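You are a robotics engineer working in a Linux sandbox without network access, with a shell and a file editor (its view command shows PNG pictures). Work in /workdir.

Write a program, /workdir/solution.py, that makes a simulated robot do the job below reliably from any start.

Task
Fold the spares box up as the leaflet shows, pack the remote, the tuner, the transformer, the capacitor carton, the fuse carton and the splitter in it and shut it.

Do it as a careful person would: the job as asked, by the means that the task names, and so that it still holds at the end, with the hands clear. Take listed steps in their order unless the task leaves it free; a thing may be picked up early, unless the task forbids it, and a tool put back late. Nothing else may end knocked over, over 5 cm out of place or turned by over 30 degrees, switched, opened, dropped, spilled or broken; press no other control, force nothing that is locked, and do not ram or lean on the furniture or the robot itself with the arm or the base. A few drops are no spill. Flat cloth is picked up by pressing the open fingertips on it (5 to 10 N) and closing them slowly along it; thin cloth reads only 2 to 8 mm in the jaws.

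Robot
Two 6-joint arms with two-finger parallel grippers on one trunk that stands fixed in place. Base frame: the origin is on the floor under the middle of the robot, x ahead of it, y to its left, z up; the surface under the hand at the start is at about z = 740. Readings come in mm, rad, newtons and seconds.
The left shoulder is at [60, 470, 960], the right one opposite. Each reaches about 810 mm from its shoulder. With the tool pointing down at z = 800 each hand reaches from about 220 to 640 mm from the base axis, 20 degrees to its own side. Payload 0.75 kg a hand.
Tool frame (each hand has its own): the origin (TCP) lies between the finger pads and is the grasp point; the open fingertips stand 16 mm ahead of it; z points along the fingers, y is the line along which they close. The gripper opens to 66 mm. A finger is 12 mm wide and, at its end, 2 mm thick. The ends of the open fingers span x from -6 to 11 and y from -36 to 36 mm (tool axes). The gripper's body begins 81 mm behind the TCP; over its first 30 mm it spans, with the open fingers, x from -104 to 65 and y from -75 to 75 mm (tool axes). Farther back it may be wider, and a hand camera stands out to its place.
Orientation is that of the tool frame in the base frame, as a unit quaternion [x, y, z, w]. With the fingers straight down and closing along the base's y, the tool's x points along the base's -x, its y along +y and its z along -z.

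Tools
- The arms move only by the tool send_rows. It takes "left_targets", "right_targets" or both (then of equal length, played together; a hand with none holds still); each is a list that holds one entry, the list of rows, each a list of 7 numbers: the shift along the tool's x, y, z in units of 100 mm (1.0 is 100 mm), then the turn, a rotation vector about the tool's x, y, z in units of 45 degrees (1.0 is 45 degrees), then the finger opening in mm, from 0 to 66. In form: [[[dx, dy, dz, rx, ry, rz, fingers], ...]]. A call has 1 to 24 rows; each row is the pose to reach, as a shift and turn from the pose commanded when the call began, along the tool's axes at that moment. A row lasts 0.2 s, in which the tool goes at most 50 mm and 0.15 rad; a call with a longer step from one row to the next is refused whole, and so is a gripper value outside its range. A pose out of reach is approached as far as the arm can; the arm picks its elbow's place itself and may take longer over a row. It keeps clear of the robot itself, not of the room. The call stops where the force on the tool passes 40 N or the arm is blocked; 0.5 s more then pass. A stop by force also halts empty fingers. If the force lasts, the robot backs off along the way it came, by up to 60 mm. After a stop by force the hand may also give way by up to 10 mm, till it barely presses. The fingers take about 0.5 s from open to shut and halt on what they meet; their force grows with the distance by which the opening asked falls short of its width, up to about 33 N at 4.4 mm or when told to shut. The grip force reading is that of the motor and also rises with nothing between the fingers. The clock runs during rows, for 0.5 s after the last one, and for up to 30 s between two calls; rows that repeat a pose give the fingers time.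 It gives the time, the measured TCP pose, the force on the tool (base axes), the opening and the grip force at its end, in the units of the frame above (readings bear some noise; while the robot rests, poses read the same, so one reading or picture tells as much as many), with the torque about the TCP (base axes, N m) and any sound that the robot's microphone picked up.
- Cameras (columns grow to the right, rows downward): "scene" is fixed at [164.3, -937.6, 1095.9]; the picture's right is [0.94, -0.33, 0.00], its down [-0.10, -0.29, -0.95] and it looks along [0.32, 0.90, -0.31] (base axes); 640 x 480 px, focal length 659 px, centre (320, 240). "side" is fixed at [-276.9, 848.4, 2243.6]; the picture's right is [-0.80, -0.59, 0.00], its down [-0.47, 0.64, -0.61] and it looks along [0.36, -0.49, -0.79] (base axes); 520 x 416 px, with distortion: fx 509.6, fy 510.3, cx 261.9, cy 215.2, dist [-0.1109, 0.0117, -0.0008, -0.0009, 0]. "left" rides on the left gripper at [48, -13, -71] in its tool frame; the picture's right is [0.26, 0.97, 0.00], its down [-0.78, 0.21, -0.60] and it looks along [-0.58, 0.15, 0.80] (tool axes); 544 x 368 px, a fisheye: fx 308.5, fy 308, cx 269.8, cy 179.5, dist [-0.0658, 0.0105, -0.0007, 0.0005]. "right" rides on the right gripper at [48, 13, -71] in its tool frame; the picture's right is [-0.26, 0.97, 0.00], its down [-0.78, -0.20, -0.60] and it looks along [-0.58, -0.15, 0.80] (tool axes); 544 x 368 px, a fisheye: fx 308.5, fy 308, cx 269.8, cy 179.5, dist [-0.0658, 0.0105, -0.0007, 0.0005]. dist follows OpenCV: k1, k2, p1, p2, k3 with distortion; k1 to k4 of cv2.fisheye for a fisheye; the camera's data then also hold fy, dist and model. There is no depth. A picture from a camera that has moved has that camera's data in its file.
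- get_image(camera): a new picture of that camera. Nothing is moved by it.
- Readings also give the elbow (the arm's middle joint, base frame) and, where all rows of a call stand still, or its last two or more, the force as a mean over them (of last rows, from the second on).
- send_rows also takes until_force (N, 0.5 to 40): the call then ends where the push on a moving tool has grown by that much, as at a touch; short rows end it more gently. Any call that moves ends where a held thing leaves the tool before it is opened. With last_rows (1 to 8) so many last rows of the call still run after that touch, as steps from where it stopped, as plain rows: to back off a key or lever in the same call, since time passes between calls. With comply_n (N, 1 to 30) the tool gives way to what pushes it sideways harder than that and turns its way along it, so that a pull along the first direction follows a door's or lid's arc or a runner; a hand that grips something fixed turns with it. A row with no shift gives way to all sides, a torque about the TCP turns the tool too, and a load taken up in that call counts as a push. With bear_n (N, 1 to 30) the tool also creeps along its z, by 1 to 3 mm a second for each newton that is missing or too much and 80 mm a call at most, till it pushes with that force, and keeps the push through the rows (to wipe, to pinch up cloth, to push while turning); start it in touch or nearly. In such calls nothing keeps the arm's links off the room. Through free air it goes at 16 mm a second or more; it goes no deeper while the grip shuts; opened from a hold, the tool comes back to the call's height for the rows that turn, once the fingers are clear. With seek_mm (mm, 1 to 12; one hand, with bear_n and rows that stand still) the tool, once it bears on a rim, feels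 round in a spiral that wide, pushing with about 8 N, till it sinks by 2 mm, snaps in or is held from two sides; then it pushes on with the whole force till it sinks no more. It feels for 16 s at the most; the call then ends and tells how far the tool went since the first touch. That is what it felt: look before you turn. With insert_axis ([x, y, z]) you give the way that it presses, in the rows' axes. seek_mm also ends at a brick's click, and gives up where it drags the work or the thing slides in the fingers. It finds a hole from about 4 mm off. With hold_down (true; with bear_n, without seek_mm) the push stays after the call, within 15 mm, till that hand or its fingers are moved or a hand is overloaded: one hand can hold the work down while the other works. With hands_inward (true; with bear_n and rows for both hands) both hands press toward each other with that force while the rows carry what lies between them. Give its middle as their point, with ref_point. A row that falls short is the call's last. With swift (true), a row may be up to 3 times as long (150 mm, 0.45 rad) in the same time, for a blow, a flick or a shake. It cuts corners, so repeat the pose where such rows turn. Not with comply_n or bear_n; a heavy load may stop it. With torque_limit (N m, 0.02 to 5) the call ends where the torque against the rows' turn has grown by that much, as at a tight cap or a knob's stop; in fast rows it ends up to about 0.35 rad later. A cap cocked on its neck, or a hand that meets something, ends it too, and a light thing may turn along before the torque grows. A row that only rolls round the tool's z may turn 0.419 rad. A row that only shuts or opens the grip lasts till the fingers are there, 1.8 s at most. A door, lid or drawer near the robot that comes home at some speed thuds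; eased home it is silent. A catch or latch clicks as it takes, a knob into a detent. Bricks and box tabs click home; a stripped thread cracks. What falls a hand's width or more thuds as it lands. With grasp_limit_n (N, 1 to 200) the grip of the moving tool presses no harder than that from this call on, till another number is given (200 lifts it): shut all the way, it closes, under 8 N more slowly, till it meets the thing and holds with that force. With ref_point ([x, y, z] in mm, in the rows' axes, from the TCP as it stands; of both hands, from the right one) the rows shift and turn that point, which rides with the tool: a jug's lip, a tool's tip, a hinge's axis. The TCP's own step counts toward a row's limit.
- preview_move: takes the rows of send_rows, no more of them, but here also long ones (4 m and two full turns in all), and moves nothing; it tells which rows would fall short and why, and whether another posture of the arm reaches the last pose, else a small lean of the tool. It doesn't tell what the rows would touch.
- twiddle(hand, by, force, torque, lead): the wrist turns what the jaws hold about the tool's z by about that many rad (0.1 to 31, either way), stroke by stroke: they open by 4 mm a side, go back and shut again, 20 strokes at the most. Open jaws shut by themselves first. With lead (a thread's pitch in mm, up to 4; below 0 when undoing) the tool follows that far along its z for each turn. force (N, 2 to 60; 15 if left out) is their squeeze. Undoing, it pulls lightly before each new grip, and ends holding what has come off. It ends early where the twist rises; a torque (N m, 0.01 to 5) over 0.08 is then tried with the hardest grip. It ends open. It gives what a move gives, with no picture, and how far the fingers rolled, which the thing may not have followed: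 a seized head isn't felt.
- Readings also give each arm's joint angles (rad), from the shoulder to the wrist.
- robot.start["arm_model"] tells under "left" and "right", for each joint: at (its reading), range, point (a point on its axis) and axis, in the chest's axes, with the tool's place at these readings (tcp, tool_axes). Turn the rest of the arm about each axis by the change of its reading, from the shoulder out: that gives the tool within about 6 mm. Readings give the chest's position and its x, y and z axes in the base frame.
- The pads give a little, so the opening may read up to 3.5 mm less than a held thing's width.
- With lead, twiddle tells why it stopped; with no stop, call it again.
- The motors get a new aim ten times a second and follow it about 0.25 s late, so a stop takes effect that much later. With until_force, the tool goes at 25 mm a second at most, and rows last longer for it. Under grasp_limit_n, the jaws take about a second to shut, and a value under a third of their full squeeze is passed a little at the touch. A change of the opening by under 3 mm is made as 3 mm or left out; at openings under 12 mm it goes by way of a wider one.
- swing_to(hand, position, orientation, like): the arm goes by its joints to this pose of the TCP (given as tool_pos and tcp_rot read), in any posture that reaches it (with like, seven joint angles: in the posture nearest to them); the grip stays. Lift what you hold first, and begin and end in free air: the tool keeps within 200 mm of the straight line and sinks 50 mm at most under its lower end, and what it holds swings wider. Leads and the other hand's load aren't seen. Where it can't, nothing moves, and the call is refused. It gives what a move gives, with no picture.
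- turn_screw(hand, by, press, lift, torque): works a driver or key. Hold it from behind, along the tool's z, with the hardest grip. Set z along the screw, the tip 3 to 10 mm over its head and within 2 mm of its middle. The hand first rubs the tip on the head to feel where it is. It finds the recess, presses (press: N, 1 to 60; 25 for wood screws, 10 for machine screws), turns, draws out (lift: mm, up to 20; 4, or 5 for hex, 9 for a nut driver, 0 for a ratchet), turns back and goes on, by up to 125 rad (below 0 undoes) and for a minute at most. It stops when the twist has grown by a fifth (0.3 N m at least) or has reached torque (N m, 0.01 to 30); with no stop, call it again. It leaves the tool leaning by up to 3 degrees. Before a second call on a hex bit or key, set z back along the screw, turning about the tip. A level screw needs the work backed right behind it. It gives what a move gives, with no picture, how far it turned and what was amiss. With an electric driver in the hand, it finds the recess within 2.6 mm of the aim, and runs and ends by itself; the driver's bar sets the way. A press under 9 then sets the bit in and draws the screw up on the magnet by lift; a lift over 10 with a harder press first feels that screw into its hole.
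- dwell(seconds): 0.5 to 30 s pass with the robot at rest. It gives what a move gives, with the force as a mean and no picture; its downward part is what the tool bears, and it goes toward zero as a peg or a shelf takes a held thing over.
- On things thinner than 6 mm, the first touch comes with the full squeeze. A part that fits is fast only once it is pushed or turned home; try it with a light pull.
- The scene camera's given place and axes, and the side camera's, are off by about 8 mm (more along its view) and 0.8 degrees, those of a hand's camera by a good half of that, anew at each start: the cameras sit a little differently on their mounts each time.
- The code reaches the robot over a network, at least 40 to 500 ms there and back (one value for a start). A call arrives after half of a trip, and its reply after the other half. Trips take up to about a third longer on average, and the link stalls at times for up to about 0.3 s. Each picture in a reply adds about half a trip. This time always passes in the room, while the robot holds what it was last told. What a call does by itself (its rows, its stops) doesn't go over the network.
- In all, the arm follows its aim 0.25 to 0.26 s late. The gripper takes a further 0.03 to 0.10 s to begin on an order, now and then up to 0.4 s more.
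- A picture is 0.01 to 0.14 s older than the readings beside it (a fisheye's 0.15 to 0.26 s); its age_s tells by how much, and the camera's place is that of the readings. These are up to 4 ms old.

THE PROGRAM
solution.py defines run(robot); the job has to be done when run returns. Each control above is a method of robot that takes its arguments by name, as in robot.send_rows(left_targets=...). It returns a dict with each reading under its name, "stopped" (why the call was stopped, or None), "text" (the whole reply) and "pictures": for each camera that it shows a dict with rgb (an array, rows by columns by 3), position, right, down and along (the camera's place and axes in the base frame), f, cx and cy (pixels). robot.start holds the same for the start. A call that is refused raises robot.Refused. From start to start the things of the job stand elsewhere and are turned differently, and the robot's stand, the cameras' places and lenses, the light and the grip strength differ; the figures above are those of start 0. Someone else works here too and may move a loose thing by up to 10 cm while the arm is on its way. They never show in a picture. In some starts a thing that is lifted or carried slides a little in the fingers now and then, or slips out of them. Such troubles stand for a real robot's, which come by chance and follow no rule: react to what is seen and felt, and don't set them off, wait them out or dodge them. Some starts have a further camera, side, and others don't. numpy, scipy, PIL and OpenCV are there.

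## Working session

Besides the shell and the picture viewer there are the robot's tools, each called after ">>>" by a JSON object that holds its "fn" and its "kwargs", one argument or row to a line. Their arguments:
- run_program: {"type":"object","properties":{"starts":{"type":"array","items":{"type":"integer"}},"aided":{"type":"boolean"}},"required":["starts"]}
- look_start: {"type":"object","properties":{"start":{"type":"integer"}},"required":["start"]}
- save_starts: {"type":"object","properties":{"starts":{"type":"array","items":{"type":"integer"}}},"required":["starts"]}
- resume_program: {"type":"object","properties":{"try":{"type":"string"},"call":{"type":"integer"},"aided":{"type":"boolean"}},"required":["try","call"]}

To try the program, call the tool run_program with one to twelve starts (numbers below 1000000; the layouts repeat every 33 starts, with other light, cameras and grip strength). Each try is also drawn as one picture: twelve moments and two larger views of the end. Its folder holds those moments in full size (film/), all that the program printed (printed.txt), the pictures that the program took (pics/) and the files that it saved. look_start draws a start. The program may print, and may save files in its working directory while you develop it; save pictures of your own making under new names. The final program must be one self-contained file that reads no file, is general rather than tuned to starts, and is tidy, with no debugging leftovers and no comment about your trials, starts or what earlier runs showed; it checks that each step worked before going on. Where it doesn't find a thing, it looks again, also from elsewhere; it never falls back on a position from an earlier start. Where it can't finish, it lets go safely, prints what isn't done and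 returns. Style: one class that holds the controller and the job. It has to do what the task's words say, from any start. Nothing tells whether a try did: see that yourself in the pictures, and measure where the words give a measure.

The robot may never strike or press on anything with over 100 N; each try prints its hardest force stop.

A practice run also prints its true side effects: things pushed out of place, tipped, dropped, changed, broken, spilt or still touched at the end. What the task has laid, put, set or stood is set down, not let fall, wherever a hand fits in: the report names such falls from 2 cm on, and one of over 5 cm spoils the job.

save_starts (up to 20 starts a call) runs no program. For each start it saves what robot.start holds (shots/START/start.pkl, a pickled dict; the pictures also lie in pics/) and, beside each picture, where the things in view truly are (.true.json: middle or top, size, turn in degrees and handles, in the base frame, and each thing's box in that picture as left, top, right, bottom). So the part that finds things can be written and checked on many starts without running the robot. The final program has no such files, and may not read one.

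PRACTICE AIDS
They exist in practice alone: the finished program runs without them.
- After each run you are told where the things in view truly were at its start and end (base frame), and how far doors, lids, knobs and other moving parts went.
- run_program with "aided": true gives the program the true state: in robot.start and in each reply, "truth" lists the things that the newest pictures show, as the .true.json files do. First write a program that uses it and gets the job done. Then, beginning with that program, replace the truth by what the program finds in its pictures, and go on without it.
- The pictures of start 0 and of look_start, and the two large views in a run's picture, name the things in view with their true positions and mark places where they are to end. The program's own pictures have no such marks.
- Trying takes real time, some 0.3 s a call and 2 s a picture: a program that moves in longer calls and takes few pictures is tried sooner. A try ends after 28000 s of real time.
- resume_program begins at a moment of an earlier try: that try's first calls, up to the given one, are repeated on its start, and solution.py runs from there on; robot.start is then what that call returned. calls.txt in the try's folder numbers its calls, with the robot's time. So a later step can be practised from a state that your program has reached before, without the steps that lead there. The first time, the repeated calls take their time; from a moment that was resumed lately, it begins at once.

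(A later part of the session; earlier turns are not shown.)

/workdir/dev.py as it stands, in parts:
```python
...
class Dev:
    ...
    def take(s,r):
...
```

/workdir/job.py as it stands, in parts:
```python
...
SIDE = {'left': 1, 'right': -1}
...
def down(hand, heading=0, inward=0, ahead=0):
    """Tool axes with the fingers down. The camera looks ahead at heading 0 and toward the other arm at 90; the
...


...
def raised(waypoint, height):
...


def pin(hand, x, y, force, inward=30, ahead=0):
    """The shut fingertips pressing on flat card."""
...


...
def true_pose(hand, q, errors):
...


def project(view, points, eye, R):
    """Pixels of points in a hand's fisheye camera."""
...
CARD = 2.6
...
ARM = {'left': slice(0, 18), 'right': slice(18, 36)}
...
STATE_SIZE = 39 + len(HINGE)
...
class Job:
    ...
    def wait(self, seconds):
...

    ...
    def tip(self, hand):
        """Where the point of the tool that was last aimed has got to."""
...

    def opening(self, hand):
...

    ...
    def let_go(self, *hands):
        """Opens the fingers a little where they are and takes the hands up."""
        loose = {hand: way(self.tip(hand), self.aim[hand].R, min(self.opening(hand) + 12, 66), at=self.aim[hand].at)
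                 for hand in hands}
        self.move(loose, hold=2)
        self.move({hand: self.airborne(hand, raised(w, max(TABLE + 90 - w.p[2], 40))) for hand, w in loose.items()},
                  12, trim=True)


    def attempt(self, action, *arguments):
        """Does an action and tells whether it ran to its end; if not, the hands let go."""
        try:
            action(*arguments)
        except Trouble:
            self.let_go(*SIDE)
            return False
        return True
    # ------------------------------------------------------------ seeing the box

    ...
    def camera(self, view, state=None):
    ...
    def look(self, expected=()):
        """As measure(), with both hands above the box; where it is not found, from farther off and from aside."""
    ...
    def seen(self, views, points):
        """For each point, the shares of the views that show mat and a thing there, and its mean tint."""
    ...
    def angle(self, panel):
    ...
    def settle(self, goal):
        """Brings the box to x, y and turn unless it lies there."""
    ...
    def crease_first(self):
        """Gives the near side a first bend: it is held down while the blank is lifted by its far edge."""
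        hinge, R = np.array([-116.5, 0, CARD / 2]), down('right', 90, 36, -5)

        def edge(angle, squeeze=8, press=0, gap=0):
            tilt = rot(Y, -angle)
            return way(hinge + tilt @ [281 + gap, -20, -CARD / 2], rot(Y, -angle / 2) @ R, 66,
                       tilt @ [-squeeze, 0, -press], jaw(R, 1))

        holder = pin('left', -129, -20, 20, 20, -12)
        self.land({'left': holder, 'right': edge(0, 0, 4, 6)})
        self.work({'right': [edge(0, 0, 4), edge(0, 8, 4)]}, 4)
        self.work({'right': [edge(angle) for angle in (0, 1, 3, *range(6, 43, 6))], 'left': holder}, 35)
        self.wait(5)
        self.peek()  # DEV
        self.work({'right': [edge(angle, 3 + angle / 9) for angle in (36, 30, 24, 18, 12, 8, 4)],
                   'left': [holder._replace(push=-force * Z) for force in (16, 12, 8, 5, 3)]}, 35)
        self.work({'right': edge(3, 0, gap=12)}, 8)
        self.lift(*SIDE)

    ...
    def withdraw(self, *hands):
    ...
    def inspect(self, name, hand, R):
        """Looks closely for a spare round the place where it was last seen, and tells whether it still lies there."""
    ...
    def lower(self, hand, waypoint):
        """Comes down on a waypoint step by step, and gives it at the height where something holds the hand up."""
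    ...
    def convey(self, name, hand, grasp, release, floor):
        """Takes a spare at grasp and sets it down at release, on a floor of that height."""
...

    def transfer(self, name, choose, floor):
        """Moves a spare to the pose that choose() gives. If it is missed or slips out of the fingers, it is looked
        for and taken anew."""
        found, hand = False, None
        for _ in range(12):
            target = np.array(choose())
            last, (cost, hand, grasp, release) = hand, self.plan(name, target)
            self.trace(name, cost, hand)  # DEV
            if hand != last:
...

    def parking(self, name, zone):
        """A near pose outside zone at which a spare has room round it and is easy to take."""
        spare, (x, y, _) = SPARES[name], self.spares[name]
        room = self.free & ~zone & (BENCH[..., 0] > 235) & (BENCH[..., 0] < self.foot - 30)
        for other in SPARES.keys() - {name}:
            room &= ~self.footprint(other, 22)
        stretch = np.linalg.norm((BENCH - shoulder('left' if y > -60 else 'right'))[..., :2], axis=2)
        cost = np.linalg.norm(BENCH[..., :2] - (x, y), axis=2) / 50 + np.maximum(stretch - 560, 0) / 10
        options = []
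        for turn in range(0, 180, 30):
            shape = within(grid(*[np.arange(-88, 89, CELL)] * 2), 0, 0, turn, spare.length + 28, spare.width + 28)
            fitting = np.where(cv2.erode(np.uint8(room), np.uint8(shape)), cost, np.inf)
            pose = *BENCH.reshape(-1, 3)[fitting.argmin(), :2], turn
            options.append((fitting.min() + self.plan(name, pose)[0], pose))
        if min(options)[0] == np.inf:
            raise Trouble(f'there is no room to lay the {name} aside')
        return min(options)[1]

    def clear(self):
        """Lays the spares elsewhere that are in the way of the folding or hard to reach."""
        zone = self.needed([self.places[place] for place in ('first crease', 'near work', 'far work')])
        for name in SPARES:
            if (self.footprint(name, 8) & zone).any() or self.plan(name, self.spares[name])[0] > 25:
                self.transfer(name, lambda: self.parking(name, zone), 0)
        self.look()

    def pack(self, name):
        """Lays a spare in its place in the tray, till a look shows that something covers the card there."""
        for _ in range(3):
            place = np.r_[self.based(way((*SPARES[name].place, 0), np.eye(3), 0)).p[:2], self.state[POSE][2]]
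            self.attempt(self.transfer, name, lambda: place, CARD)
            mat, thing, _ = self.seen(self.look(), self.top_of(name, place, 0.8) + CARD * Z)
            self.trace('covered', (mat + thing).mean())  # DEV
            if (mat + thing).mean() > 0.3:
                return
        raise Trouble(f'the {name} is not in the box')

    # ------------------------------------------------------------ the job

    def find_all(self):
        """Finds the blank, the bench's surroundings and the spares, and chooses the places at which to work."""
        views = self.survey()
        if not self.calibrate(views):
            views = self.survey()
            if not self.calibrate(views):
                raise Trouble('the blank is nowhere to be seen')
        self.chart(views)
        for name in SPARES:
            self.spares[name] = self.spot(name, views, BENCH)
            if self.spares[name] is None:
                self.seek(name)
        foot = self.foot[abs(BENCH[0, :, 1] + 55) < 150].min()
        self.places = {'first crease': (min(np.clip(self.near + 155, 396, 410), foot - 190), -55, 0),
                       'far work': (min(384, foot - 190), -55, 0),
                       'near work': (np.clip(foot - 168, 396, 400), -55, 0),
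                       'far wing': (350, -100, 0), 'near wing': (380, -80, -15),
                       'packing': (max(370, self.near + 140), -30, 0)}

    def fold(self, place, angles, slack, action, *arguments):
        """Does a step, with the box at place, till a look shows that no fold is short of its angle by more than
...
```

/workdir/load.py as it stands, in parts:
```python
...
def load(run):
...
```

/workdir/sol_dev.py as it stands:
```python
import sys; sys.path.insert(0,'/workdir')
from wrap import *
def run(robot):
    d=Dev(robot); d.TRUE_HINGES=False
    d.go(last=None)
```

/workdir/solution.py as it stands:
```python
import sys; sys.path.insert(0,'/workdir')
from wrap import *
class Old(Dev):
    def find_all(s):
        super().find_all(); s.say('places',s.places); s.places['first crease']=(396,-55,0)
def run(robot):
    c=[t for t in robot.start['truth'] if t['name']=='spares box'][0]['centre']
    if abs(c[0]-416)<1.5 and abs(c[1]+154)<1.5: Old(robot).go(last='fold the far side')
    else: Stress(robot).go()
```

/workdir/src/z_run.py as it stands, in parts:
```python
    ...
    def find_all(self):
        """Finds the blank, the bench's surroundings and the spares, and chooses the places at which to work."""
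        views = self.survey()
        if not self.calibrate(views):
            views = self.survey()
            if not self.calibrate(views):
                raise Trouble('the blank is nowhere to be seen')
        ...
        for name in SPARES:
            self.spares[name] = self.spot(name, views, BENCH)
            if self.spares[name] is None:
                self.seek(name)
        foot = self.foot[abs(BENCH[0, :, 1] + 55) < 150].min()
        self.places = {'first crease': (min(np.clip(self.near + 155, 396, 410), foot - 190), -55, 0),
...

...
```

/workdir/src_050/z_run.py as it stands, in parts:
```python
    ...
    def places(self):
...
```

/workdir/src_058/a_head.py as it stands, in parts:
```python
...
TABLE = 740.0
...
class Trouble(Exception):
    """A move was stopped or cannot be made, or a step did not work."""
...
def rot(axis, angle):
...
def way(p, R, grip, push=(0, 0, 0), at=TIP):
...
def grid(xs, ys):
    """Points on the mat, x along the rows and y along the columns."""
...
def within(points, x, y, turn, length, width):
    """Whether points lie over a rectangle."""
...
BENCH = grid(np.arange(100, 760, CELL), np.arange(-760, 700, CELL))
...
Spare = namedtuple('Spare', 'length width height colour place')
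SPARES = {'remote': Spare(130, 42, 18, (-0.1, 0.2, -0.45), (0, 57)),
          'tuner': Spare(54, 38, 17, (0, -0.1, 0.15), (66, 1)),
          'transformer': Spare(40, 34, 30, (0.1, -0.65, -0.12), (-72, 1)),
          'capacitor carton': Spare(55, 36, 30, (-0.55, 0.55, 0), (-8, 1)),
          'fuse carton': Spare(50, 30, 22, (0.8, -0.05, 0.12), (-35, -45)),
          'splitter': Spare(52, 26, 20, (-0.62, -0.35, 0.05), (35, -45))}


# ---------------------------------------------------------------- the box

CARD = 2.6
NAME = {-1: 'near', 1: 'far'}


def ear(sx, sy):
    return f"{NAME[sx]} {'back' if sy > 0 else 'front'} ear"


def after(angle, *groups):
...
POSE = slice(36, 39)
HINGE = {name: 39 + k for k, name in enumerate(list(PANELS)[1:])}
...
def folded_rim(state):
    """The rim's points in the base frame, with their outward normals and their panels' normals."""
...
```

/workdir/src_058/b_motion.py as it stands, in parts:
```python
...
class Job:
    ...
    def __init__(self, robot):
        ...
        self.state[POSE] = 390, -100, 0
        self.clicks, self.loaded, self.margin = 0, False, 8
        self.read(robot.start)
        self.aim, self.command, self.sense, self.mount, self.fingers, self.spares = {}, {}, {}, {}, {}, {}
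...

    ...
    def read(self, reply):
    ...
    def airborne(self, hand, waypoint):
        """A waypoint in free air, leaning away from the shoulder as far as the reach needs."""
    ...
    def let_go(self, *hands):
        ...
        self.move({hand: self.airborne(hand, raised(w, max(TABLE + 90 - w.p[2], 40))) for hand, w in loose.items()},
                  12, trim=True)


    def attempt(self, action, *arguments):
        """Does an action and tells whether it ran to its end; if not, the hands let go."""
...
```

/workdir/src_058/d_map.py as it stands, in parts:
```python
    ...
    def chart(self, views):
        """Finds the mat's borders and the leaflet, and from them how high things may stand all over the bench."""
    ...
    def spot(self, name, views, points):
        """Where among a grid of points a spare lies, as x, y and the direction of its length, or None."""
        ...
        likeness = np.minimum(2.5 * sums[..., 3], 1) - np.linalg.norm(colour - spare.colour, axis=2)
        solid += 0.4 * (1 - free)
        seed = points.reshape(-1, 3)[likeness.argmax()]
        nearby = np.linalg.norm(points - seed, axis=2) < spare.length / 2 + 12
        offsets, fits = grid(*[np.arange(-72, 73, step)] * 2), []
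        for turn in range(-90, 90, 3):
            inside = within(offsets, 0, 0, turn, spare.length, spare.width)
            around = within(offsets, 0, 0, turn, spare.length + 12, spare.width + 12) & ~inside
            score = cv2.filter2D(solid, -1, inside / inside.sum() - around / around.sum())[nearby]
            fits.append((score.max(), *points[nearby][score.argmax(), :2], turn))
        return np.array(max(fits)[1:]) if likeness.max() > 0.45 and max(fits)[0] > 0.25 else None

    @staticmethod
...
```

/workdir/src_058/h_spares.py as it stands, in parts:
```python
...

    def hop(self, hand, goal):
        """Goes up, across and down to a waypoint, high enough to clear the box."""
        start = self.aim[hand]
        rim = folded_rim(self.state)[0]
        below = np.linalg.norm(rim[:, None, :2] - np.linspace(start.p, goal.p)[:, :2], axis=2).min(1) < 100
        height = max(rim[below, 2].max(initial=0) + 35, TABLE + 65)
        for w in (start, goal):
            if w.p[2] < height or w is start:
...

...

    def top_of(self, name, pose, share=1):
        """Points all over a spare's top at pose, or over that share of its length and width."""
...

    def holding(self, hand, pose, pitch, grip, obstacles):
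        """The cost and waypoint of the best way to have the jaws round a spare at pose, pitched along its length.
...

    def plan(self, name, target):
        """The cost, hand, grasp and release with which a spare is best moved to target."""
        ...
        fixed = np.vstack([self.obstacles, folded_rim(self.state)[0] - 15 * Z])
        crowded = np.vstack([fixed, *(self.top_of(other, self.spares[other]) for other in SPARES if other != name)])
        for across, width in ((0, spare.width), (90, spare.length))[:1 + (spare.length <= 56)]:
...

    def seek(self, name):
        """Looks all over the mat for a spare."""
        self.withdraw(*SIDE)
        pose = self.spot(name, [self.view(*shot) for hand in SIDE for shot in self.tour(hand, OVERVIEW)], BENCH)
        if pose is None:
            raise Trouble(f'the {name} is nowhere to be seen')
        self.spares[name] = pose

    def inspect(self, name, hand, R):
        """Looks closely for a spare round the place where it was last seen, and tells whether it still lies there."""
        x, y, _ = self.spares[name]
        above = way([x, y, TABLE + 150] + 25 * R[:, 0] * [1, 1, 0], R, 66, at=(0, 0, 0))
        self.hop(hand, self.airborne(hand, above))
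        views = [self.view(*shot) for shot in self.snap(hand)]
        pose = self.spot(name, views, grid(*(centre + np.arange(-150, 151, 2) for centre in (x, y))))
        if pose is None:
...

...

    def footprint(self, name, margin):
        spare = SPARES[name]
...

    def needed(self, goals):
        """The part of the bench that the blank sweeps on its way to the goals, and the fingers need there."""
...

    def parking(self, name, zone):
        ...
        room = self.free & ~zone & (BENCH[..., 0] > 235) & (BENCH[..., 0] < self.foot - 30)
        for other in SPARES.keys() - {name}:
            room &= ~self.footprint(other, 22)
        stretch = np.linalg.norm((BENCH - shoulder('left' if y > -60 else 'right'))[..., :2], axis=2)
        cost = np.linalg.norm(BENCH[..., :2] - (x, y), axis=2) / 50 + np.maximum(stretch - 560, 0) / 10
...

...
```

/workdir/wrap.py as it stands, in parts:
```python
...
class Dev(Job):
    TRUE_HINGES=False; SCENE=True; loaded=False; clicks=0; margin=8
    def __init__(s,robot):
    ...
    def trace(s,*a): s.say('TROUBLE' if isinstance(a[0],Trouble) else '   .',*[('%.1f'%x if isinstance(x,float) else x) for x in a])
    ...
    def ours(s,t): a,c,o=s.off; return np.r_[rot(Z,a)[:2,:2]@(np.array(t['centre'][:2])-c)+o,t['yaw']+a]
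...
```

```bash
cd /workdir; cat load.py; cat dry2.py; grep -h covered runs/060_*/log.txt | awk '{print $NF}' | sort -n | tr '\n' ' '; ./lg 060_start26 | tail -40; nproc
```

```text
from wrap import *
def load(run):
    L=pickle.load(open(glob.glob(f'/workdir/runs/{run}/log.pkl')[-1],'rb')); j=Job.__new__(Job); j.__dict__.update(L['me']); j.shots=L['shots']; j.ours=lambda t:Dev.ours(j,t)
    j.V=lambda i:j.view(j.shots[i]['hand'],j.shots[i]['q'],dict(j.shots[i]['c'],rgb=cv2.imdecode(j.shots[i]['c']['rgb'],1))); return j
# whole job with a perfect fake robot, from logged surveys: dry2.py run ...
from load import *
from dryrun import Fake
import os; os.chdir('/tmp')
class D(Dev):
    def measure(s,views,expected):
        for n in expected: s.state[HINGE[n]]=expected[n]
        s.share=1; return True
    def spot(s,name,*a): return s.true.pop(name) if name in s.true and a[1] is not BENCH else s.spares[name]
    def view(s,*a): pass
    def snap(s,*h): return []
    def look(s,e=()): return Job.look(s,e)
    def seen(s,v,p): return np.ones(2),np.ones(2),0
    def scene(s): return {}
    def save(s): pass
    def survey(s): return s.VV
    def calibrate(s,v): s.share=1; return True
    def chart(s,v): pass
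class F(Fake):
    def send_rows(s,**k):
        r=super().send_rows(**k); r['left_opening']=r['right_opening']=30; r['heard']='click, click'; return r
for run in sys.argv[1:]:
    j=load(run); n=int(run.split('start')[1]); V=[j.V(i) for i in range(18)]; j.state=j.shots[18]['state'].copy(); j.chart(V); j.spares={k:j.spot(k,V,BENCH) for k in SPARES}
    f=F(n); d=D(f); d.VV=V; d.true={k:j.ours(j.t0[k])+[0,0,90*(k=='remote')] for k in SPARES if k in j.t0}
    for k in 'state near left right foot free obstacles spares'.split(): setattr(d,k,getattr(j,k))
    d.aim={h:Way(*d.pose(h)) for h in SIDE}; d.go()
    L=open('log.txt').read().split('\n')
    print(n,'t=%d'%f.t,'calls',d.n,'q4 %.2f'%min(x[4][4] for x in f.trace),[l for l in L if re.search('FAIL|Error|File|TROUB',l)],'costs',*['%s%s%s'%m for m in dict.fromkeys(re.findall(r'\. ([a-z]{3})[a-z ]* (\d+)\.\d (\w)','\n'.join(L)))])
0.0 0.0 0.0 0.1 0.4 0.5 0.6 0.6 0.6 0.7 0.8 0.8 0.8 0.9 0.9 0.9 0.9 0.9 0.9 1.0 1.0 1.0 1.0 1.0 1.0 1.0 1.0 1.0 1.0 1.0 1.0 1.0 1.0 1.0 1.0 1.0 1.0 1.0 1.0 1.0 1.0 1.0 1.0 1.0 1.0 593 m l (113,520,301) e(-1,0,1) g65
596 m l (-46,430,291) e(-1,0,1) g65
597 m r (-45,-370,288) e(-2,1,-2) g65
598 m r (-45,-169,260) e(-2,2,0) g65
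601 m r (116,-440,267) e(-1,0,-3) g65
604 m r (57,-429,308) e(-1,1,-2) g65
607 m r (-95,-468,266) e(-3,3,-4) g65
610 m r (117,-460,297) e(-1,0,-3) g65
613 m r (-45,-369,288) e(-3,1,-2) g65
613 SEEN remote (444,232,18) err (0,1,90) False
613 TROUBLE the remote cannot be taken
614 m l (-48,429,291) e(0,0,0) g65 r (-47,-367,287) e(-2,2,-1) g65
615 m l (-47,429,329) e(1,0,-1) g65 r (-48,-366,326) e(-3,3,-3) g65
616 m l (-27,231,291) e(-2,1,1) g65 r (-23,-191,289) e(2,-1,-1) g65
619 LOOK pack the remote 0.62 (460,-45,14) err [-0.2 1.3 0.2] Wt=78/85 flap=55/60
619 . covered 0.1
619 . remote 81.7 left
620 m l (-49,264,289) e(0,-1,-1) g65
621 m l (-4,395,221) e(2,-3,1) g65
622 m r (-149,-143,290) e(2,0,0) g65
623 m r (-167,-263,221) e(0,0,1) g65
624 m l (-5,396,220) e(1,-2,0) g65
625 m l (76,272,212) e(1,-1,2) g65
626 m l (76,273,153) e(1,-1,3) g65
628 SEEN remote (432,226,21) err (-12,-5,-87) True
628 . remote 83.7 left
629 m l (41,270,76) e(4,0,2) g65
630 m l (40,269,55) e(3,-1,2) g65
631 m l (36,268,40) e(-1,-2,0) g65
632 m l (36,269,27) e(-1,-1,1) g65
633 m l (35,269,14) e(-2,-1,-1) g65
634 m l (36,268,14) e(-1,-2,0) g54
635 m l (37,264,56) e(0,-6,6) g33
636 m l (35,271,206) e(-2,1,-4) g4
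638 m l (0,58,208) e(0,1,-1) g2
639 m l (17,39,140) e(17,-18,75) g2 Fl(-8,11,33)/(-46,61,37)
639 TROUBLE the remote is not in the fingers
640 TROUBLE the left hand cannot reach [457. 4. 842.]
640 TROUBLE the left hand cannot reach [457. 4. 842.]
640 FAILED pack the remote the left hand cannot reach [457. 4. 842.]
2
```

```bash
cd /workdir; cp -r src src_060; python - <<'E'
import re
def sub(f,a,b):
    s=open(f).read(); assert s.count(a)==1,(f,a,s.count(a)); open(f,'w').write(s.replace(a,b))
# tidy
sub('src/b_motion.py','''                  12, trim=True)


    def attempt''','''                  12, trim=True)

    def attempt''')
sub('src/b_motion.py','''        self.clicks, self.loaded, self.margin = 0, False, 8
''','''        self.clicks, self.loaded, self.margin, self.packed = 0, False, 8, []
''')
s=open('src/c_vision.py').read()
if not s.startswith('\n'): open('src/c_vision.py','w').write('\n'+s)
# A
sub('src/d_map.py','''        solid += 0.4 * (1 - free)
        seed = points.reshape(-1, 3)[likeness.argmax()]
        nearby = np.linalg.norm(points - seed, axis=2) < spare.length / 2 + 12
        offsets, fits = grid(*[np.arange(-72, 73, step)] * 2), []
        for turn in range(-90, 90, 3):
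            inside = within(offsets, 0, 0, turn, spare.length, spare.width)
            around = within(offsets, 0, 0, turn, spare.length + 12, spare.width + 12) & ~inside
            score = cv2.filter2D(solid, -1, inside / inside.sum() - around / around.sum())[nearby]
            fits.append((score.max(), *points[nearby][score.argmax(), :2], turn))
        return np.array(max(fits)[1:]) if likeness.max() > 0.45 and max(fits)[0] > 0.25 else None
''','''        likeness -= 0.4 * self.crowd(name, points, 8)
        offsets, turns, fits = grid(*[np.arange(-72, 73, step)] * 2), range(-90, 90, 3), []
        for turn in turns:
            inside = within(offsets, 0, 0, turn, spare.length, spare.width)
            around = within(offsets, 0, 0, turn, spare.length + 12, spare.width + 12) & ~inside
            fits.append(cv2.filter2D(solid + 0.4 * (1 - free), -1, inside / inside.sum() - around / around.sum()))
        fit = np.max(fits, 0)
        seed = np.unravel_index((likeness + spare.length / 80 * fit).argmax(), fit.shape)
        nearby = np.linalg.norm(points - points[seed], axis=2) < spare.length / 2 + 12
        i, k = np.unravel_index((fit * nearby).argmax(), fit.shape)
        if likeness[seed] < 0.45 or fit[i, k] < 0.25:
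            return None
        return np.r_[points[i, k, :2], turns[np.array(fits)[:, i, k].argmax()]]

    def slot(self, name):
        """The pose that a spare is to have in the tray."""
        x, y, turn = self.state[POSE]
        return np.array([x, y, turn]) + rot(Z, turn) @ [*SPARES[name].place, 0]

    def others(self, name):
        """The poses of the other spares, as far as they are known."""
        return {other: self.slot(other) if other in self.packed else pose
                for other, pose in self.spares.items() if other != name}

    def crowd(self, name, points, margin):
        """Whether points lie within margin of the other spares."""
        return np.any([footprint(other, pose, points, margin) for other, pose in self.others(name).items()], axis=0)
''')
sub('src/a_head.py','''          'splitter': Spare(52, 26, 20, (-0.62, -0.35, 0.05), (35, -45))}
''','''          'splitter': Spare(52, 26, 20, (-0.62, -0.35, 0.05), (35, -45))}


def footprint(name, pose, points, margin):
    """Whether points lie within margin of a spare at pose."""
    return within(points, *pose, SPARES[name].length + 2 * margin, SPARES[name].width + 2 * margin)


def top_of(name, pose, share=1):
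    """Points all over a spare's top at pose, or over that share of its length and width."""
    points = grid(*(np.linspace(-size, size, size // 6) * share / 2 for size in SPARES[name][:2])).reshape(-1, 3)
    return points @ rot(Z, pose[2]).T + [*pose[:2], SPARES[name].height]
''')
f='src/h_spares.py'
s=open(f).read()
a=s.index('    def top_of('); b=s.index('    def holding(')
s=s[:a]+s[b:]
a=s.index('    def footprint('); b=s.index('    def needed(')
s=s[:a]+s[b:]
open(f,'w').write(s)
sub(f,'''    def hop(self, hand, goal):
        """Goes up, across and down to a waypoint, high enough to clear the box."""
        start = self.aim[hand]
        rim = folded_rim(self.state)[0]
        below = np.linalg.norm(rim[:, None, :2] - np.linspace(start.p, goal.p)[:, :2], axis=2).min(1) < 100
        height = max(rim[below, 2].max(initial=0) + 35, TABLE + 65)
''','''    def headroom(self, start, goal):
        """The height at which a hand clears the box on its way between two points."""
        rim = folded_rim(self.state)[0]
        below = np.linalg.norm(rim[:, None, :2] - np.linspace(start, goal)[:, :2], axis=2).min(1) < 100
        return max(rim[below, 2].max(initial=0) + 35, TABLE + 65)

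    def hop(self, hand, goal):
        """Goes up, across and down to a waypoint."""
        start = self.aim[hand]
        height = self.headroom(start.p, goal.p)
''')
sub(f,'''*(self.top_of(other, self.spares[other]) for other in SPARES if other != name)])''','''*(top_of(*other) for other in self.others(name).items())])''')
sub(f,'''        x, y, _ = self.spares[name]
        above = way([x, y, TABLE + 150] + 25 * R[:, 0] * [1, 1, 0], R, 66, at=(0, 0, 0))
        self.hop(hand, self.airborne(hand, above))
''','''        x, y, _ = self.spares[name]
        above = np.array([x, y]) + 25 * R[:2, 0]
        height = max(TABLE + 150, self.headroom(above, above) + 10)
        self.hop(hand, self.airborne(hand, way((*above, height), R, 66, at=(0, 0, 0))))
''')
sub(f,'''        for other in SPARES.keys() - {name}:
            room &= ~self.footprint(other, 22)
''','''        room &= ~self.crowd(name, BENCH, 22)
''')
sub('src/z_run.py','''            self.spares[name] = self.spot(name, views, BENCH)
            if self.spares[name] is None:
                self.seek(name)
''','''            pose = self.spot(name, views, BENCH)
            self.spares[name] = self.seek(name) if pose is None else pose
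''')
sub(f,'''        """Looks all over the mat for a spare."""''','''        """Looks all over the mat for a spare, and gives its pose."""''')
sub(f,'''            raise Trouble(f'the {name} is nowhere to be seen')
        self.spares[name] = pose
''','''            raise Trouble(f'the {name} is nowhere to be seen')
        return pose
''')
sub(f,'''        if pose is None:
            self.seek(name)
            return False
        self.spares[name] = pose
        return np.hypot(pose[0] - x, pose[1] - y) < 25
''','''        self.spares[name] = self.seek(name) if pose is None else pose
        return pose is not None and np.hypot(pose[0] - x, pose[1] - y) < 25
''')
E
cat > t_way.py <<'E'
# cost of packing a spare that lies near the tray, for several places of the tray
from load import *
j=load('060_start26'); j.margin=8; j.packed=[]
V=[j.V(i) for i in range(18)]; st=j.state.copy(); j.state=j.shots[18]['state'].copy(); j.chart(V); j.state=st
print(j.places, j.near, {n:round(j.angle(n)) for n in HINGE})
P=np.array(j.places['packing'],float)
for name in ('remote','splitter','tuner','transformer'):
  for pos in ((430,230),(330,220),(380,260),(300,280),(500,200),(380,-150),(450,-170),(330,-190)):
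    o=[]
    for d in ((0,0),(0,-60),(0,-90),(0,-120)) if pos[1]>0 else ((0,0),(0,60),(0,90)):
        j.state[POSE]=P+[*d,0]; c=[]
        for turn in (0,45,90,135):
            j.spares={name:np.array([*pos,turn],float)}; r=j.plan(name,j.slot(name)); c.append('%d%s'%(r[0],r[1][0]))
        o.append(' '.join(c))
    print(name[:5],pos,' | '.join(o))
E
./build; python t_way.py
```

```text
{'first crease': (np.float64(396.0), -55, 0), 'far work': (384, -55, 0), 'near work': (np.float64(400.0), -55, 0), 'far wing': (350, -100, 0), 'near wing': (380, -80, -15), 'packing': (370, -30, 0)} 160.0 {'front wall': 86, 'wall top': 85, 'inner wall': 99, 'back wall': 39, 'lid': -2, 'flap': 60, 'near side': 87, 'near front ear': 85, 'near back ear': 85, 'near wing': 91, 'far side': 85, 'far front ear': 85, 'far back ear': 84, 'far wing': 89}
remot (430, 230) 97l 68l 54l 77l | 25l 16l 10l 17l | 13l 14l 15l 15l | 20l 21l 22l 20l
remot (330, 220) 69l 81l 30l 47l | 31l 22l 16l 28l | 19l 15l 15l 26l | 20l 21l 22l 25l
remot (380, 260) 59l 39l 22l 40l | 7l 8l 9l 14l | 13l 14l 15l 13l | 20l 21l 21l 20l
remot (300, 280) 25l 22l 16l 29l | 7l 8l 9l 7l | 13l 14l 13l 13l | 20l 21l 20l 20l
remot (500, 200) 50l 38l 69l 78l | 27l 16l 22l 36l | 15l 15l 16l 17l | 20l 21l 22l 26l
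remot (380, -150) 29r 27r 1r 28r | 19r 18r 19r 20r | 27r 26r 27r 28r
remot (450, -170) 7r 1r 1r 3r | 19r 19r 19r 20r | 27r 26r 27r 27r
remot (330, -190) 1r 0r 1r 2r | 19r 18r 19r 20r | 27r 26r 27r 27r
split (430, 230) 69l 67l 50l 78l | 69l 70l 88l 69l | 1723l 1724l 1724l 1729l | 1749l 1750l 1751l 1749l
split (330, 220) 65l 82l 37l 45l | 70l 82l 122l 70l | 1729l 1727l 1725l 1737l | 1741r 1741r 1741r 1741r
split (380, 260) 57l 45l 28l 47l | 70l 73l 70l 70l | 1723l 1724l 1724l 1722l | 1749l 1750l 1750l 1749l
split (300, 280) 50l 28l 28l 38l | 70l 81l 74l 70l | 1723l 1724l 1723l 1722l | 1749l 1750l 1750l 1749l
split (500, 200) 68l 37l 66l 65l | 70l 79l 142l 69l | 1726l 1727l 1727l 1732l | 1749l 1750l 1751l 1752l
split (380, -150) 25r 17r 1r 20r | 1r 0r 1r 2r | 7r 6r 7r 8r
split (450, -170) 1r 0r 1r 2r | 1r 1r 1r 2r | 7r 7r 7r 8r
split (330, -190) 1r 0r 1r 2r | 1r 0r 1r 2r | 7r 6r 7r 8r
tuner (430, 230) 85l 58l 29l 70l | 51l 34l 34l 35l | 75l 81l 75l 75l | 1724l 1725l 1726l 1724l
tuner (330, 220) 66l 83l 31l 46l | 63l 40l 34l 46l | 75l 83l 81l 75l | 1725l 1725l 1726l 1727l
tuner (380, 260) 58l 28l 22l 28l | 33l 34l 34l 39l | 75l 81l 75l 76l | 1724l 1725l 1725l 1724l
tuner (300, 280) 32l 22l 16l 29l | 33l 34l 34l 46l | 76l 82l 75l 76l | 1724l 1725l 1725l 1724l
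tuner (500, 200) 56l 31l 60l 76l | 45l 34l 41l 53l | 75l 80l 109l 75l | 1724l 1725l 1726l 1727l
tuner (380, -150) 29r 24r 1r 26r | 15r 14r 15r 15r | 26r 25r 26r 27r
tuner (450, -170) 7r 0r 1r 2r | 14r 14r 15r 15r | 26r 25r 26r 27r
tuner (330, -190) 1r 0r 1r 2r | 15r 14r 15r 15r | 26r 25r 26r 27r
trans (430, 230) 82l 86l 65l 96l | 26l 28l 21l 29l | 19l 20l 21l 27l | 34l 34l 34l 33l
trans (330, 220) 67l 77l 42l 57l | 26l 32l 33l 30l | 25l 26l 21l 32l | 34l 34l 34l 45l
trans (380, 260) 59l 44l 33l 42l | 8l 9l 10l 20l | 19l 20l 21l 19l | 34l 34l 34l 39l
trans (300, 280) 19l 25l 21l 27l | 8l 9l 10l 13l | 19l 20l 19l 19l | 34l 35l 34l 46l
trans (500, 200) 50l 50l 68l 72l | 35l 40l 28l 38l | 29l 36l 34l 31l | 33l 34l 34l 33l
trans (380, -150) 29r 23r 1r 24r | 1r 1r 1r 2r | 1r 1r 1r 2r
trans (450, -170) 7r 1r 1r 2r | 1r 1r 2r 2r | 1r 1r 2r 2r
trans (330, -190) 1r 1r 1r 2r | 1r 1r 1r 2r | 1r 1r 1r 2r
```

```bash
cd /workdir; python - <<'E'
def sub(f,a,b):
    s=open(f).read(); assert s.count(a)==1,(f,a,s.count(a)); open(f,'w').write(s.replace(a,b))
f='src/h_spares.py'
s=open(f).read()
a=s.index('    def transfer('); b=s.index('    def needed(')
s=s[:a]+'''    def put_back(self, name, hand, grasp):
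        """After a mishap, sets a spare that is still in the fingers down where it was taken, and notes where to look
        for it."""
        self.loaded = False
        self.wait(1)
        if self.aim[hand].grip == 0 and self.opening(hand) >= 12:
            with suppress(Trouble):
                self.hop(hand, raised(grasp, 60)._replace(grip=0))
                self.lower(hand, grasp._replace(grip=0))
        self.spares[name][:2] = self.tip(hand)[:2]

    def transfer(self, name, choose, floor, limit=100):
        """Looks where a spare lies now and moves it to the pose that choose(name) gives, at a cost of up to limit."""
        found, hand = False, None
        for _ in range(7):
            target = choose(name)
            last, (cost, hand, grasp, release) = hand, self.plan(name, target)
            self.trace(name, cost, hand)  # DEV
            if last and cost > limit:
                break
            if hand != last:
                self.withdraw(*SIDE)
            elif found:
                try:
                    self.convey(name, hand, grasp, release, floor)
                except Trouble:
                    self.put_back(name, hand, grasp)
                    raise
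                self.spares[name] = target
                return self.withdraw(hand)
            found = self.inspect(name, hand, grasp.R)
        raise Trouble(f'the {name} cannot be taken')

'''+s[b:]
a=s.index('    def clear(')
s=s[:a]+'''    def clear(self):
        """Lays the spares elsewhere that are in the way of the folding or hard to reach."""
        for name, pose in self.spares.items():
            if (footprint(name, pose, BENCH, 8) & self.zone).any() or self.plan(name, pose)[0] > 25:
                if not any(self.attempt(self.transfer, name, self.parking, 0) for _ in range(5)):
                    raise Trouble(f'the {name} is in the way')
        self.look()

    def uncover(self, name):
        """Slides the raised lid away from over a spare and lays that aside."""
        self.settle(self.places['packing'] - 90 * Y)
        self.transfer(name, self.parking, 0)

    def pack(self, name):
        """Lays a spare in its place in the tray, till a look shows that something covers the card there."""
        for limit in (30, 100, 100, 100, 100):
            self.attempt(self.settle, self.places['packing'])
            laid = self.attempt(self.transfer, name, self.slot, CARD, limit)
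            mat, thing, _ = self.seen(self.look(), top_of(name, self.slot(name), 0.8) + CARD * Z)
            self.trace('covered', (mat + thing).mean())  # DEV
            if (mat + thing).mean() > (0.3 if laid else 0.8):
                return self.packed.append(name)
            if self.spares[name][1] > self.slot(name)[1] + 170 and self.plan(name, self.slot(name))[0] > 30:
                self.attempt(self.uncover, name)
        raise Trouble(f'the {name} is not in the box')
'''
open(f,'w').write(s)
sub(f,'''    def parking(self, name, zone):
        """A near pose outside zone at which a spare has room round it and is easy to take."""''','''    def parking(self, name):
        """A near pose outside the zone of the folding at which a spare has room round it and is easy to take."""''')
sub(f,'''        room = self.free & ~zone & (BENCH[..., 0] > 235) & (BENCH[..., 0] < self.foot - 30)
        room &= ~self.crowd(name, BENCH, 22)
''','''        room = self.free & ~self.zone & ~self.crowd(name, BENCH, 22)
        room &= (BENCH[..., 0] > 235) & (BENCH[..., 0] < self.foot - 30)
''')
sub(f,'''        return min(options)[1]
''','''        return np.array(min(options)[1], float)
''')
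sub(f,'''        self.hop(hand, self.airborne(hand, way((*above, height), R, 66, at=(0, 0, 0))))
''','''        self.attempt(self.hop, hand, self.airborne(hand, way((*above, height), R, 66, at=(0, 0, 0))))
''')
sub('src/z_run.py','''        self.places = {'first crease': (min(np.clip(self.near + 155, 396, 410), foot - 190), -55, 0),''','''        self.places = {'first crease': (min(np.clip(self.near + 155, 396, 420), foot - 190), -55, 0),''')
sub('src/z_run.py','''                       'packing': (max(370, self.near + 140), -30, 0)}
''','''                       'packing': (max(370, self.near + 140), -30, 0)}
        self.zone = self.needed([self.places[place] for place in ('first crease', 'near work', 'far work')])
''')
sub('src/b_motion.py','''        loose = {hand: way(self.tip(hand), self.aim[hand].R, min(self.opening(hand) + 12, 66), at=self.aim[hand].at)
                 for hand in hands}
''','''        loose = {hand: way(self.tip(hand), self.pose(hand)[1], min(self.opening(hand) + 12, 66), at=self.aim[hand].at)
                 for hand in hands}
''')
sub('src/b_motion.py','''        except Trouble:
            self.let_go(*SIDE)
            return False
''','''        except Trouble:
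            with suppress(Trouble):
                self.let_go(*SIDE)
            return False
''')
sub('src/f_tray.py','''        hinge, R = np.array([-116.5, 0, CARD / 2]), down('right', 90, 36, -5)
''','''        hinge, R = np.array([-116.5, 0, CARD / 2]), down('right', 90, 36, -5)
        stretch = max(self.state[POSE][0] - 400, 0)
        y = -20 - 1.5 * stretch
''')
sub('src/f_tray.py','''[281 + gap, -20, -CARD / 2]''','''[281 + gap, y, -CARD / 2]''')
sub('src/f_tray.py','''pin('left', -129, -20, 20, 20, -12)''','''pin('left', -129, y, 20, 20 + 0.3 * stretch, -12)''')
E
./build; python chk.py; grep -n "self.footprint\|self.top_of" job.py; for r in 057_start8 057_start31 057_start15 060_start52; do grep -h "^[0-9]* share" runs/$r/log.txt | cut -c1-120; done
```

```text
undefined grip top
undefined force top
undefined attrs {'peek', 'trace'}
unused ['__init__']
long []
59 share 0.78 (319,-152,16) mat 160.0 -536.0 440.0 far 384 rem(388,252,30) e1 tun(428,-400,-90) e4 tra(424,376,84) e1 ca
59 share 0.90 (358,-119,-17) mat 160.0 -532.0 436.0 far 384 rem(416,304,-6) e3 tun(452,-360,48) e5 tra(344,388,-54) e2 c
59 share 0.86 (325,-187,-18) mat 168.0 -540.0 432.0 far 384 rem(348,276,87) e1 tun(356,-512,66) e2 tra(536,192,6) e3 cap
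59 share 0.77 (429,-155,10) mat 264.0 -584.0 388.0 far 384 rem(360,280,6) e2 tun(424,-416,0) e6 tra(600,204,-6) e3 cap(3
```

```bash
cd /workdir; sed -i "s/j.__dict__.update(L\['me'\]);/j.packed=[]; j.margin=8; j.__dict__.update(L['me']);/" load.py; sed -i "s/j.spares={k:j.spot(k,V,BENCH) for k in SPARES}/j.spares={}; j.packed=[]; [j.spares.__setitem__(k,j.spot(k,V,BENCH)) for k in SPARES]/" dry2.py; sed -i 's/    TRUE_HINGES=False; SCENE=True; loaded=False; clicks=0; margin=8/    TRUE_HINGES=False; SCENE=True/' wrap.py
cat > t_id3.py <<'E'
# the present spot() on all logged surveys and close-ups
from load import *
from multiprocessing import Pool
cv2.setNumThreads(1)
def one(run):
    try: j=load(run)
    except Exception as e: return []
    if getattr(j,'off',None) is None or len(j.shots)<19: return []
    out=[]; st=j.shots[18]['state']
    if len(st)!=STATE_SIZE: return []
    V=[j.V(i) for i in range(18)]; j.state=st.copy(); j.chart(V); T={}; j.packed=[]; j.spares={}
    for sh in j.shots[:18][::-1]: T.update(sh['truth'])
    T.update(j.t0)
    for k in SPARES:
        p=j.spot(k,V,BENCH)
        if p is not None: j.spares[k]=p
        if k in T: out.append(('survey',run,k,0,999 if p is None else np.hypot(*(p-j.ours(T[k]))[:2])))
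    for i,sh in enumerate(j.shots):
        if i<18 or sum(s['n']==sh['n'] for s in j.shots)>1: continue
        j.state=sh['state'].copy(); p,R=true_pose(sh['hand'],sh['q'],j.state[ARM[sh['hand']]])
        if p[2]>TABLE+175: continue
        c=p[:2]-25*R[:2,0]; near=[(np.hypot(*(j.ours(sh['truth'][k])[:2]-c)),k) for k in SPARES if k in sh['truth']]
        if not near: continue
        k=sh['tag'][9:] if sh['tag'].startswith('pack') else min(near)[1]
        if k not in sh['truth'] or np.hypot(*(j.ours(sh['truth'][k])[:2]-c))>125: continue
        j.spares={o:j.ours(sh['truth'][o])+[0,0,90*(o=='remote')] for o in SPARES if o in sh['truth']}
        p=j.spot(k,[j.V(i)],grid(*(x+np.arange(-150,151,2) for x in c)))
        out.append(('close',run,k,i,999 if p is None else np.hypot(*(p-j.ours(sh['truth'][k]))[:2])))
    return out
if __name__=='__main__':
    runs=[os.path.basename(r) for r in sorted(glob.glob('runs/05[27]_*')+glob.glob('runs/06*_*')) if os.path.exists(r+'/log.pkl')]
    with Pool(2) as p: D=sum(p.map(one,runs),[])
    for kind in ('survey','close'):
        K=[d for d in D if d[0]==kind]; print(kind,len(K),np.percentile([d[-1] for d in K],[50,90,97]).round(1))
        for d in K:
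            if d[-1]>13: print('  ',*d[1:4],'%d'%d[-1])
E
time python t_id3.py; python dry2.py 057_start8 057_start31 057_start15 060_start52
```

```text
survey 204 [ 3.6 10.6 14.8]
   052_start1 fuse carton 0 14
   052_start27 fuse carton 0 16
   052_start3 capacitor carton 0 17
   052_start3 fuse carton 0 13
   052_start5 fuse carton 0 15
   052_start8 fuse carton 0 13
   057_start11 fuse carton 0 16
   057_start7 capacitor carton 0 15
   057_start8 fuse carton 0 14
   060_start22 fuse carton 0 13
   060_start27 fuse carton 0 16
   060_start52 fuse carton 0 13
close 258 [  3.1   7.7 999. ]
   052_start15 remote 18 999
   052_start2 remote 18 999
   057_start15 remote 18 999
   057_start17 remote 78 999
   057_start6 remote 71 999
   060_start24 remote 19 14
   060_start26 remote 80 999
   060_start26 remote 93 14
   060_start27 fuse carton 19 999
   060_start27 splitter 102 999
   060_start27 splitter 113 999
   060_start27 splitter 126 999
   060_start27 splitter 139 999
   060_start29 transformer 83 30
   060_start29 transformer 84 29
   060_start29 transformer 86 193
   060_start29 transformer 87 32
   060_start32 remote 76 999
8 t=1127 calls 526 q4 0.32 [] costs rem1l tun2r tra2l cap12r cap14r fus2r fus1r spl1r
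31 t=1167 calls 553 q4 0.34 [] costs rem0l spl28r spl20r rem1l tun1r tra1l cap1r fus1r fus3r spl0r
15 t=1210 calls 575 q4 0.35 [] costs rem1l tra0l fus13r tun2r tra1l cap1r fus1r spl1r
real	1m14.973s
user	2m18.080s
sys	0m1.826s
Traceback (most recent call last):
  File "/workdir/dry2.py", line 24, in <module>
    f=F(n); d=D(f); d.VV=V; d.true={k:j.ours(j.t0[k])+[0,0,90*(k=='remote')] for k in SPARES if k in j.t0}
  File "/workdir/dryrun.py", line 9, in __init__
    s.start=pickle.load(open(f'/workdir/shots/{n}/start.pkl','rb')); s.start['truth']=list(truth(n).values()); s.s=dict(s.start); del s.s['truth']
                        ~~~~^^^^^^^^^^^^^^^^^^^^^^^^^^^^^^^^^^^^^^
FileNotFoundError: [Errno 2] No such file or directory: '/workdir/shots/52/start.pkl'
```

```bash
cd /workdir; cat > t_id4.py <<'E'
from load import *
ims=[]
for run,i,k in (('052_start2',18,'remote'),('057_start15',18,'remote'),('057_start17',78,'remote'),('057_start6',71,'remote'),('060_start32',76,'remote'),('060_start27',102,'splitter')):
    j=load(run); sh=j.shots[i]; j.state=sh['state'].copy(); v=j.V(i); im=v.lens['rgb'].copy(); t=j.ours(sh['truth'][k])
    px=project(v,np.array([[*t[:2],TABLE+18]]),*j.camera(v))[0]; cv2.circle(im,tuple(int(x) for x in px),6,(255,0,0),2)
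    p,R=true_pose(sh['hand'],sh['q'],j.state[ARM[sh['hand']]]); print(run,t.round(),(p[:2]-25*R[:2,0]).round(),px.round(), v.tint[int(np.clip(px[1],0,367)),int(np.clip(px[0],0,543))]*100)
    ims.append(im)
cv2.imwrite('v/a.png',np.vstack([np.hstack(ims[:3]),np.hstack(ims[3:])])[...,::-1])
E
python t_id4.py; for r in 057_start15 057_start17 057_start6 060_start32; do grep -h "SEEN remote" runs/$r/log.txt; done
```

```text
052_start2 [394. 229.  87.] [395. 224.] [273.  82.] [15.  14.7 -7.7]
057_start15 [347. 276.  -2.] [348. 274.] [253.  86.] [20.8 14.8  9.6]
057_start17 [311. 401. -90.] [311. 396.] [268.  94.] [18.6 15.4 -1.3]
057_start6 [382. 389.  -8.] [378. 390.] [259.  90.] [19.9 14.6 11.9]
060_start32 [448.  83.  93.] [450. 109.] [205.  96.] [18.6 15.   6.5]
060_start27 [ 355. -173.  135.] [ 383. -121.] [208.  41.] [-2.6 -1.9 22.8]
64 SEEN remote (348,276,87) err (1,0,89) True
559 SEEN remote (346,332,0) err (2,1,89) True
64 SEEN remote (266,278,-3) err (1,-1,90) True
550 SEEN remote (310,400,0) err (-1,-1,90) True
492 SEEN remote (380,388,81) err (-2,-1,89) True
68 SEEN remote (342,300,-6) err (-3,1,-88) True
515 SEEN remote (562,308,-30) err (-1,0,-88) True
535 SEEN remote (448,81,3) err (0,-2,90) False
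540 SEEN remote (448,83,3) err (0,0,90) True
```

View /workdir/v/a.png

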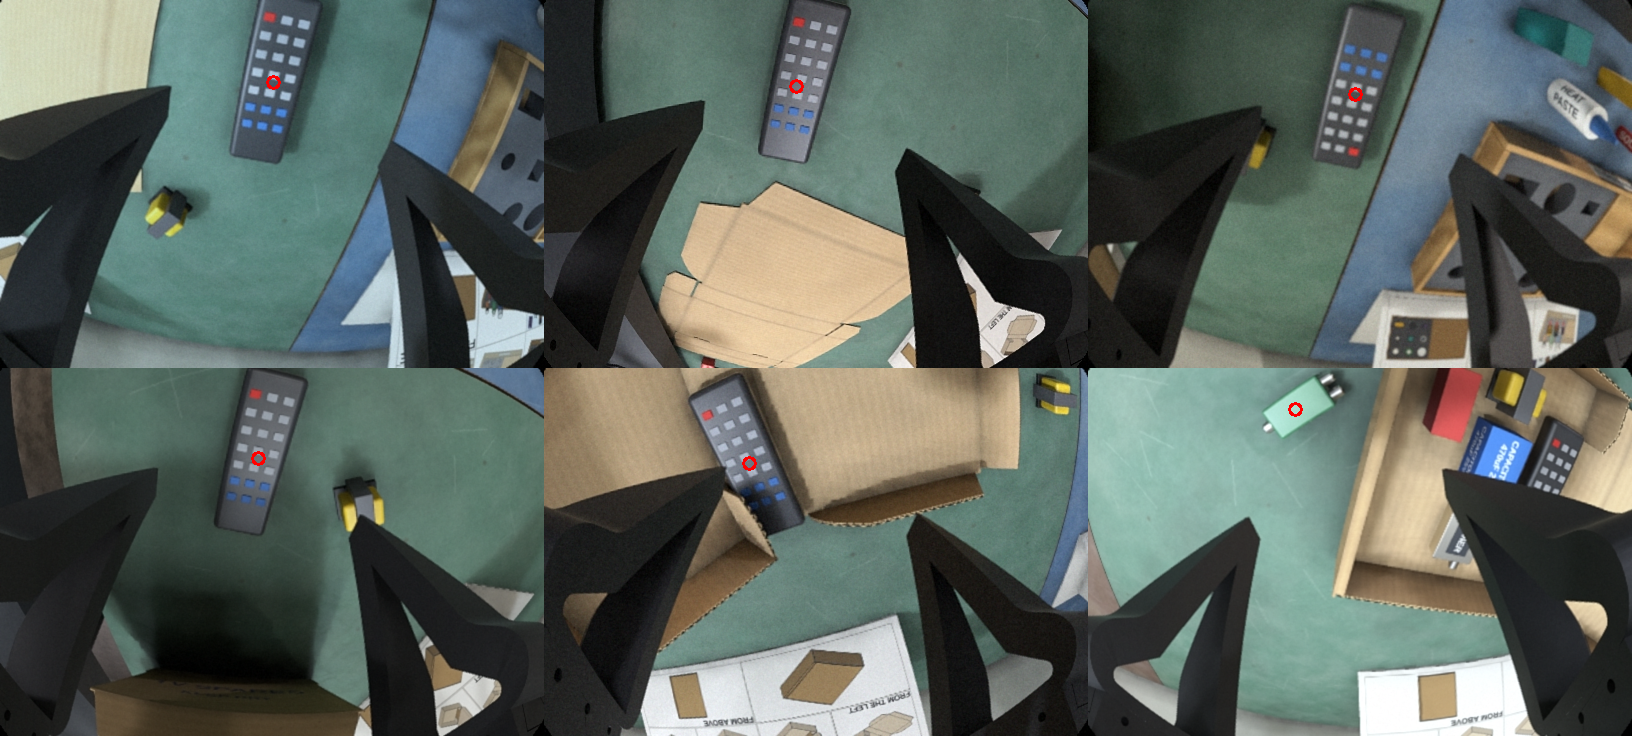

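```bash
cd /workdir; sed -i 's/if likeness\[seed\] < 0.45 or fit\[i, k\] < 0.25:/if likeness[nearby].max() < 0.45 or fit[i, k] < 0.25:/' src/d_map.py; ./build; python t_id3.py | sed -n '/close/,$p'; ls shots | tr '\n' ' '; sed -i 's/n=int(run.split(.start.)\[1\]);/n=int(run.split("start")[1])%33;/' dry2.py; python dry2.py 060_start52 060_start26 060_start22
```

```text
close 258 [ 3.   7.  31.2]
   060_start24 remote 19 14
   060_start26 remote 80 999
   060_start26 remote 93 14
   060_start27 fuse carton 19 999
   060_start27 splitter 102 999
   060_start27 splitter 113 999
   060_start27 splitter 126 999
   060_start27 splitter 139 999
   060_start29 transformer 83 30
   060_start29 transformer 84 29
   060_start29 transformer 86 193
   060_start29 transformer 87 32
0 1 10 11 12 13 14 15 16 17 18 19 2 20 21 22 23 24 25 26 27 28 29 3 30 31 32 4 5 6 7 8 9 19 t=1189 calls 555 q4 0.38 [] costs rem1l tra7l tra6l tun7r tun6r tra3l cap2r fus7r fus2r spl4r spl7r
26 t=1080 calls 500 q4 0.30 [] costs rem1l tun1r tra1l cap2r fus1r fus2r spl2r spl1r
22 t=1119 calls 525 q4 0.31 [] costs spl0r rem2l rem1l tun1r tra2l tra1l cap1r cap2r fus1r fus2r spl1r
```

```bash
cd /workdir; cp sol_dev.py solution.py
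```

```text
(no output)
```

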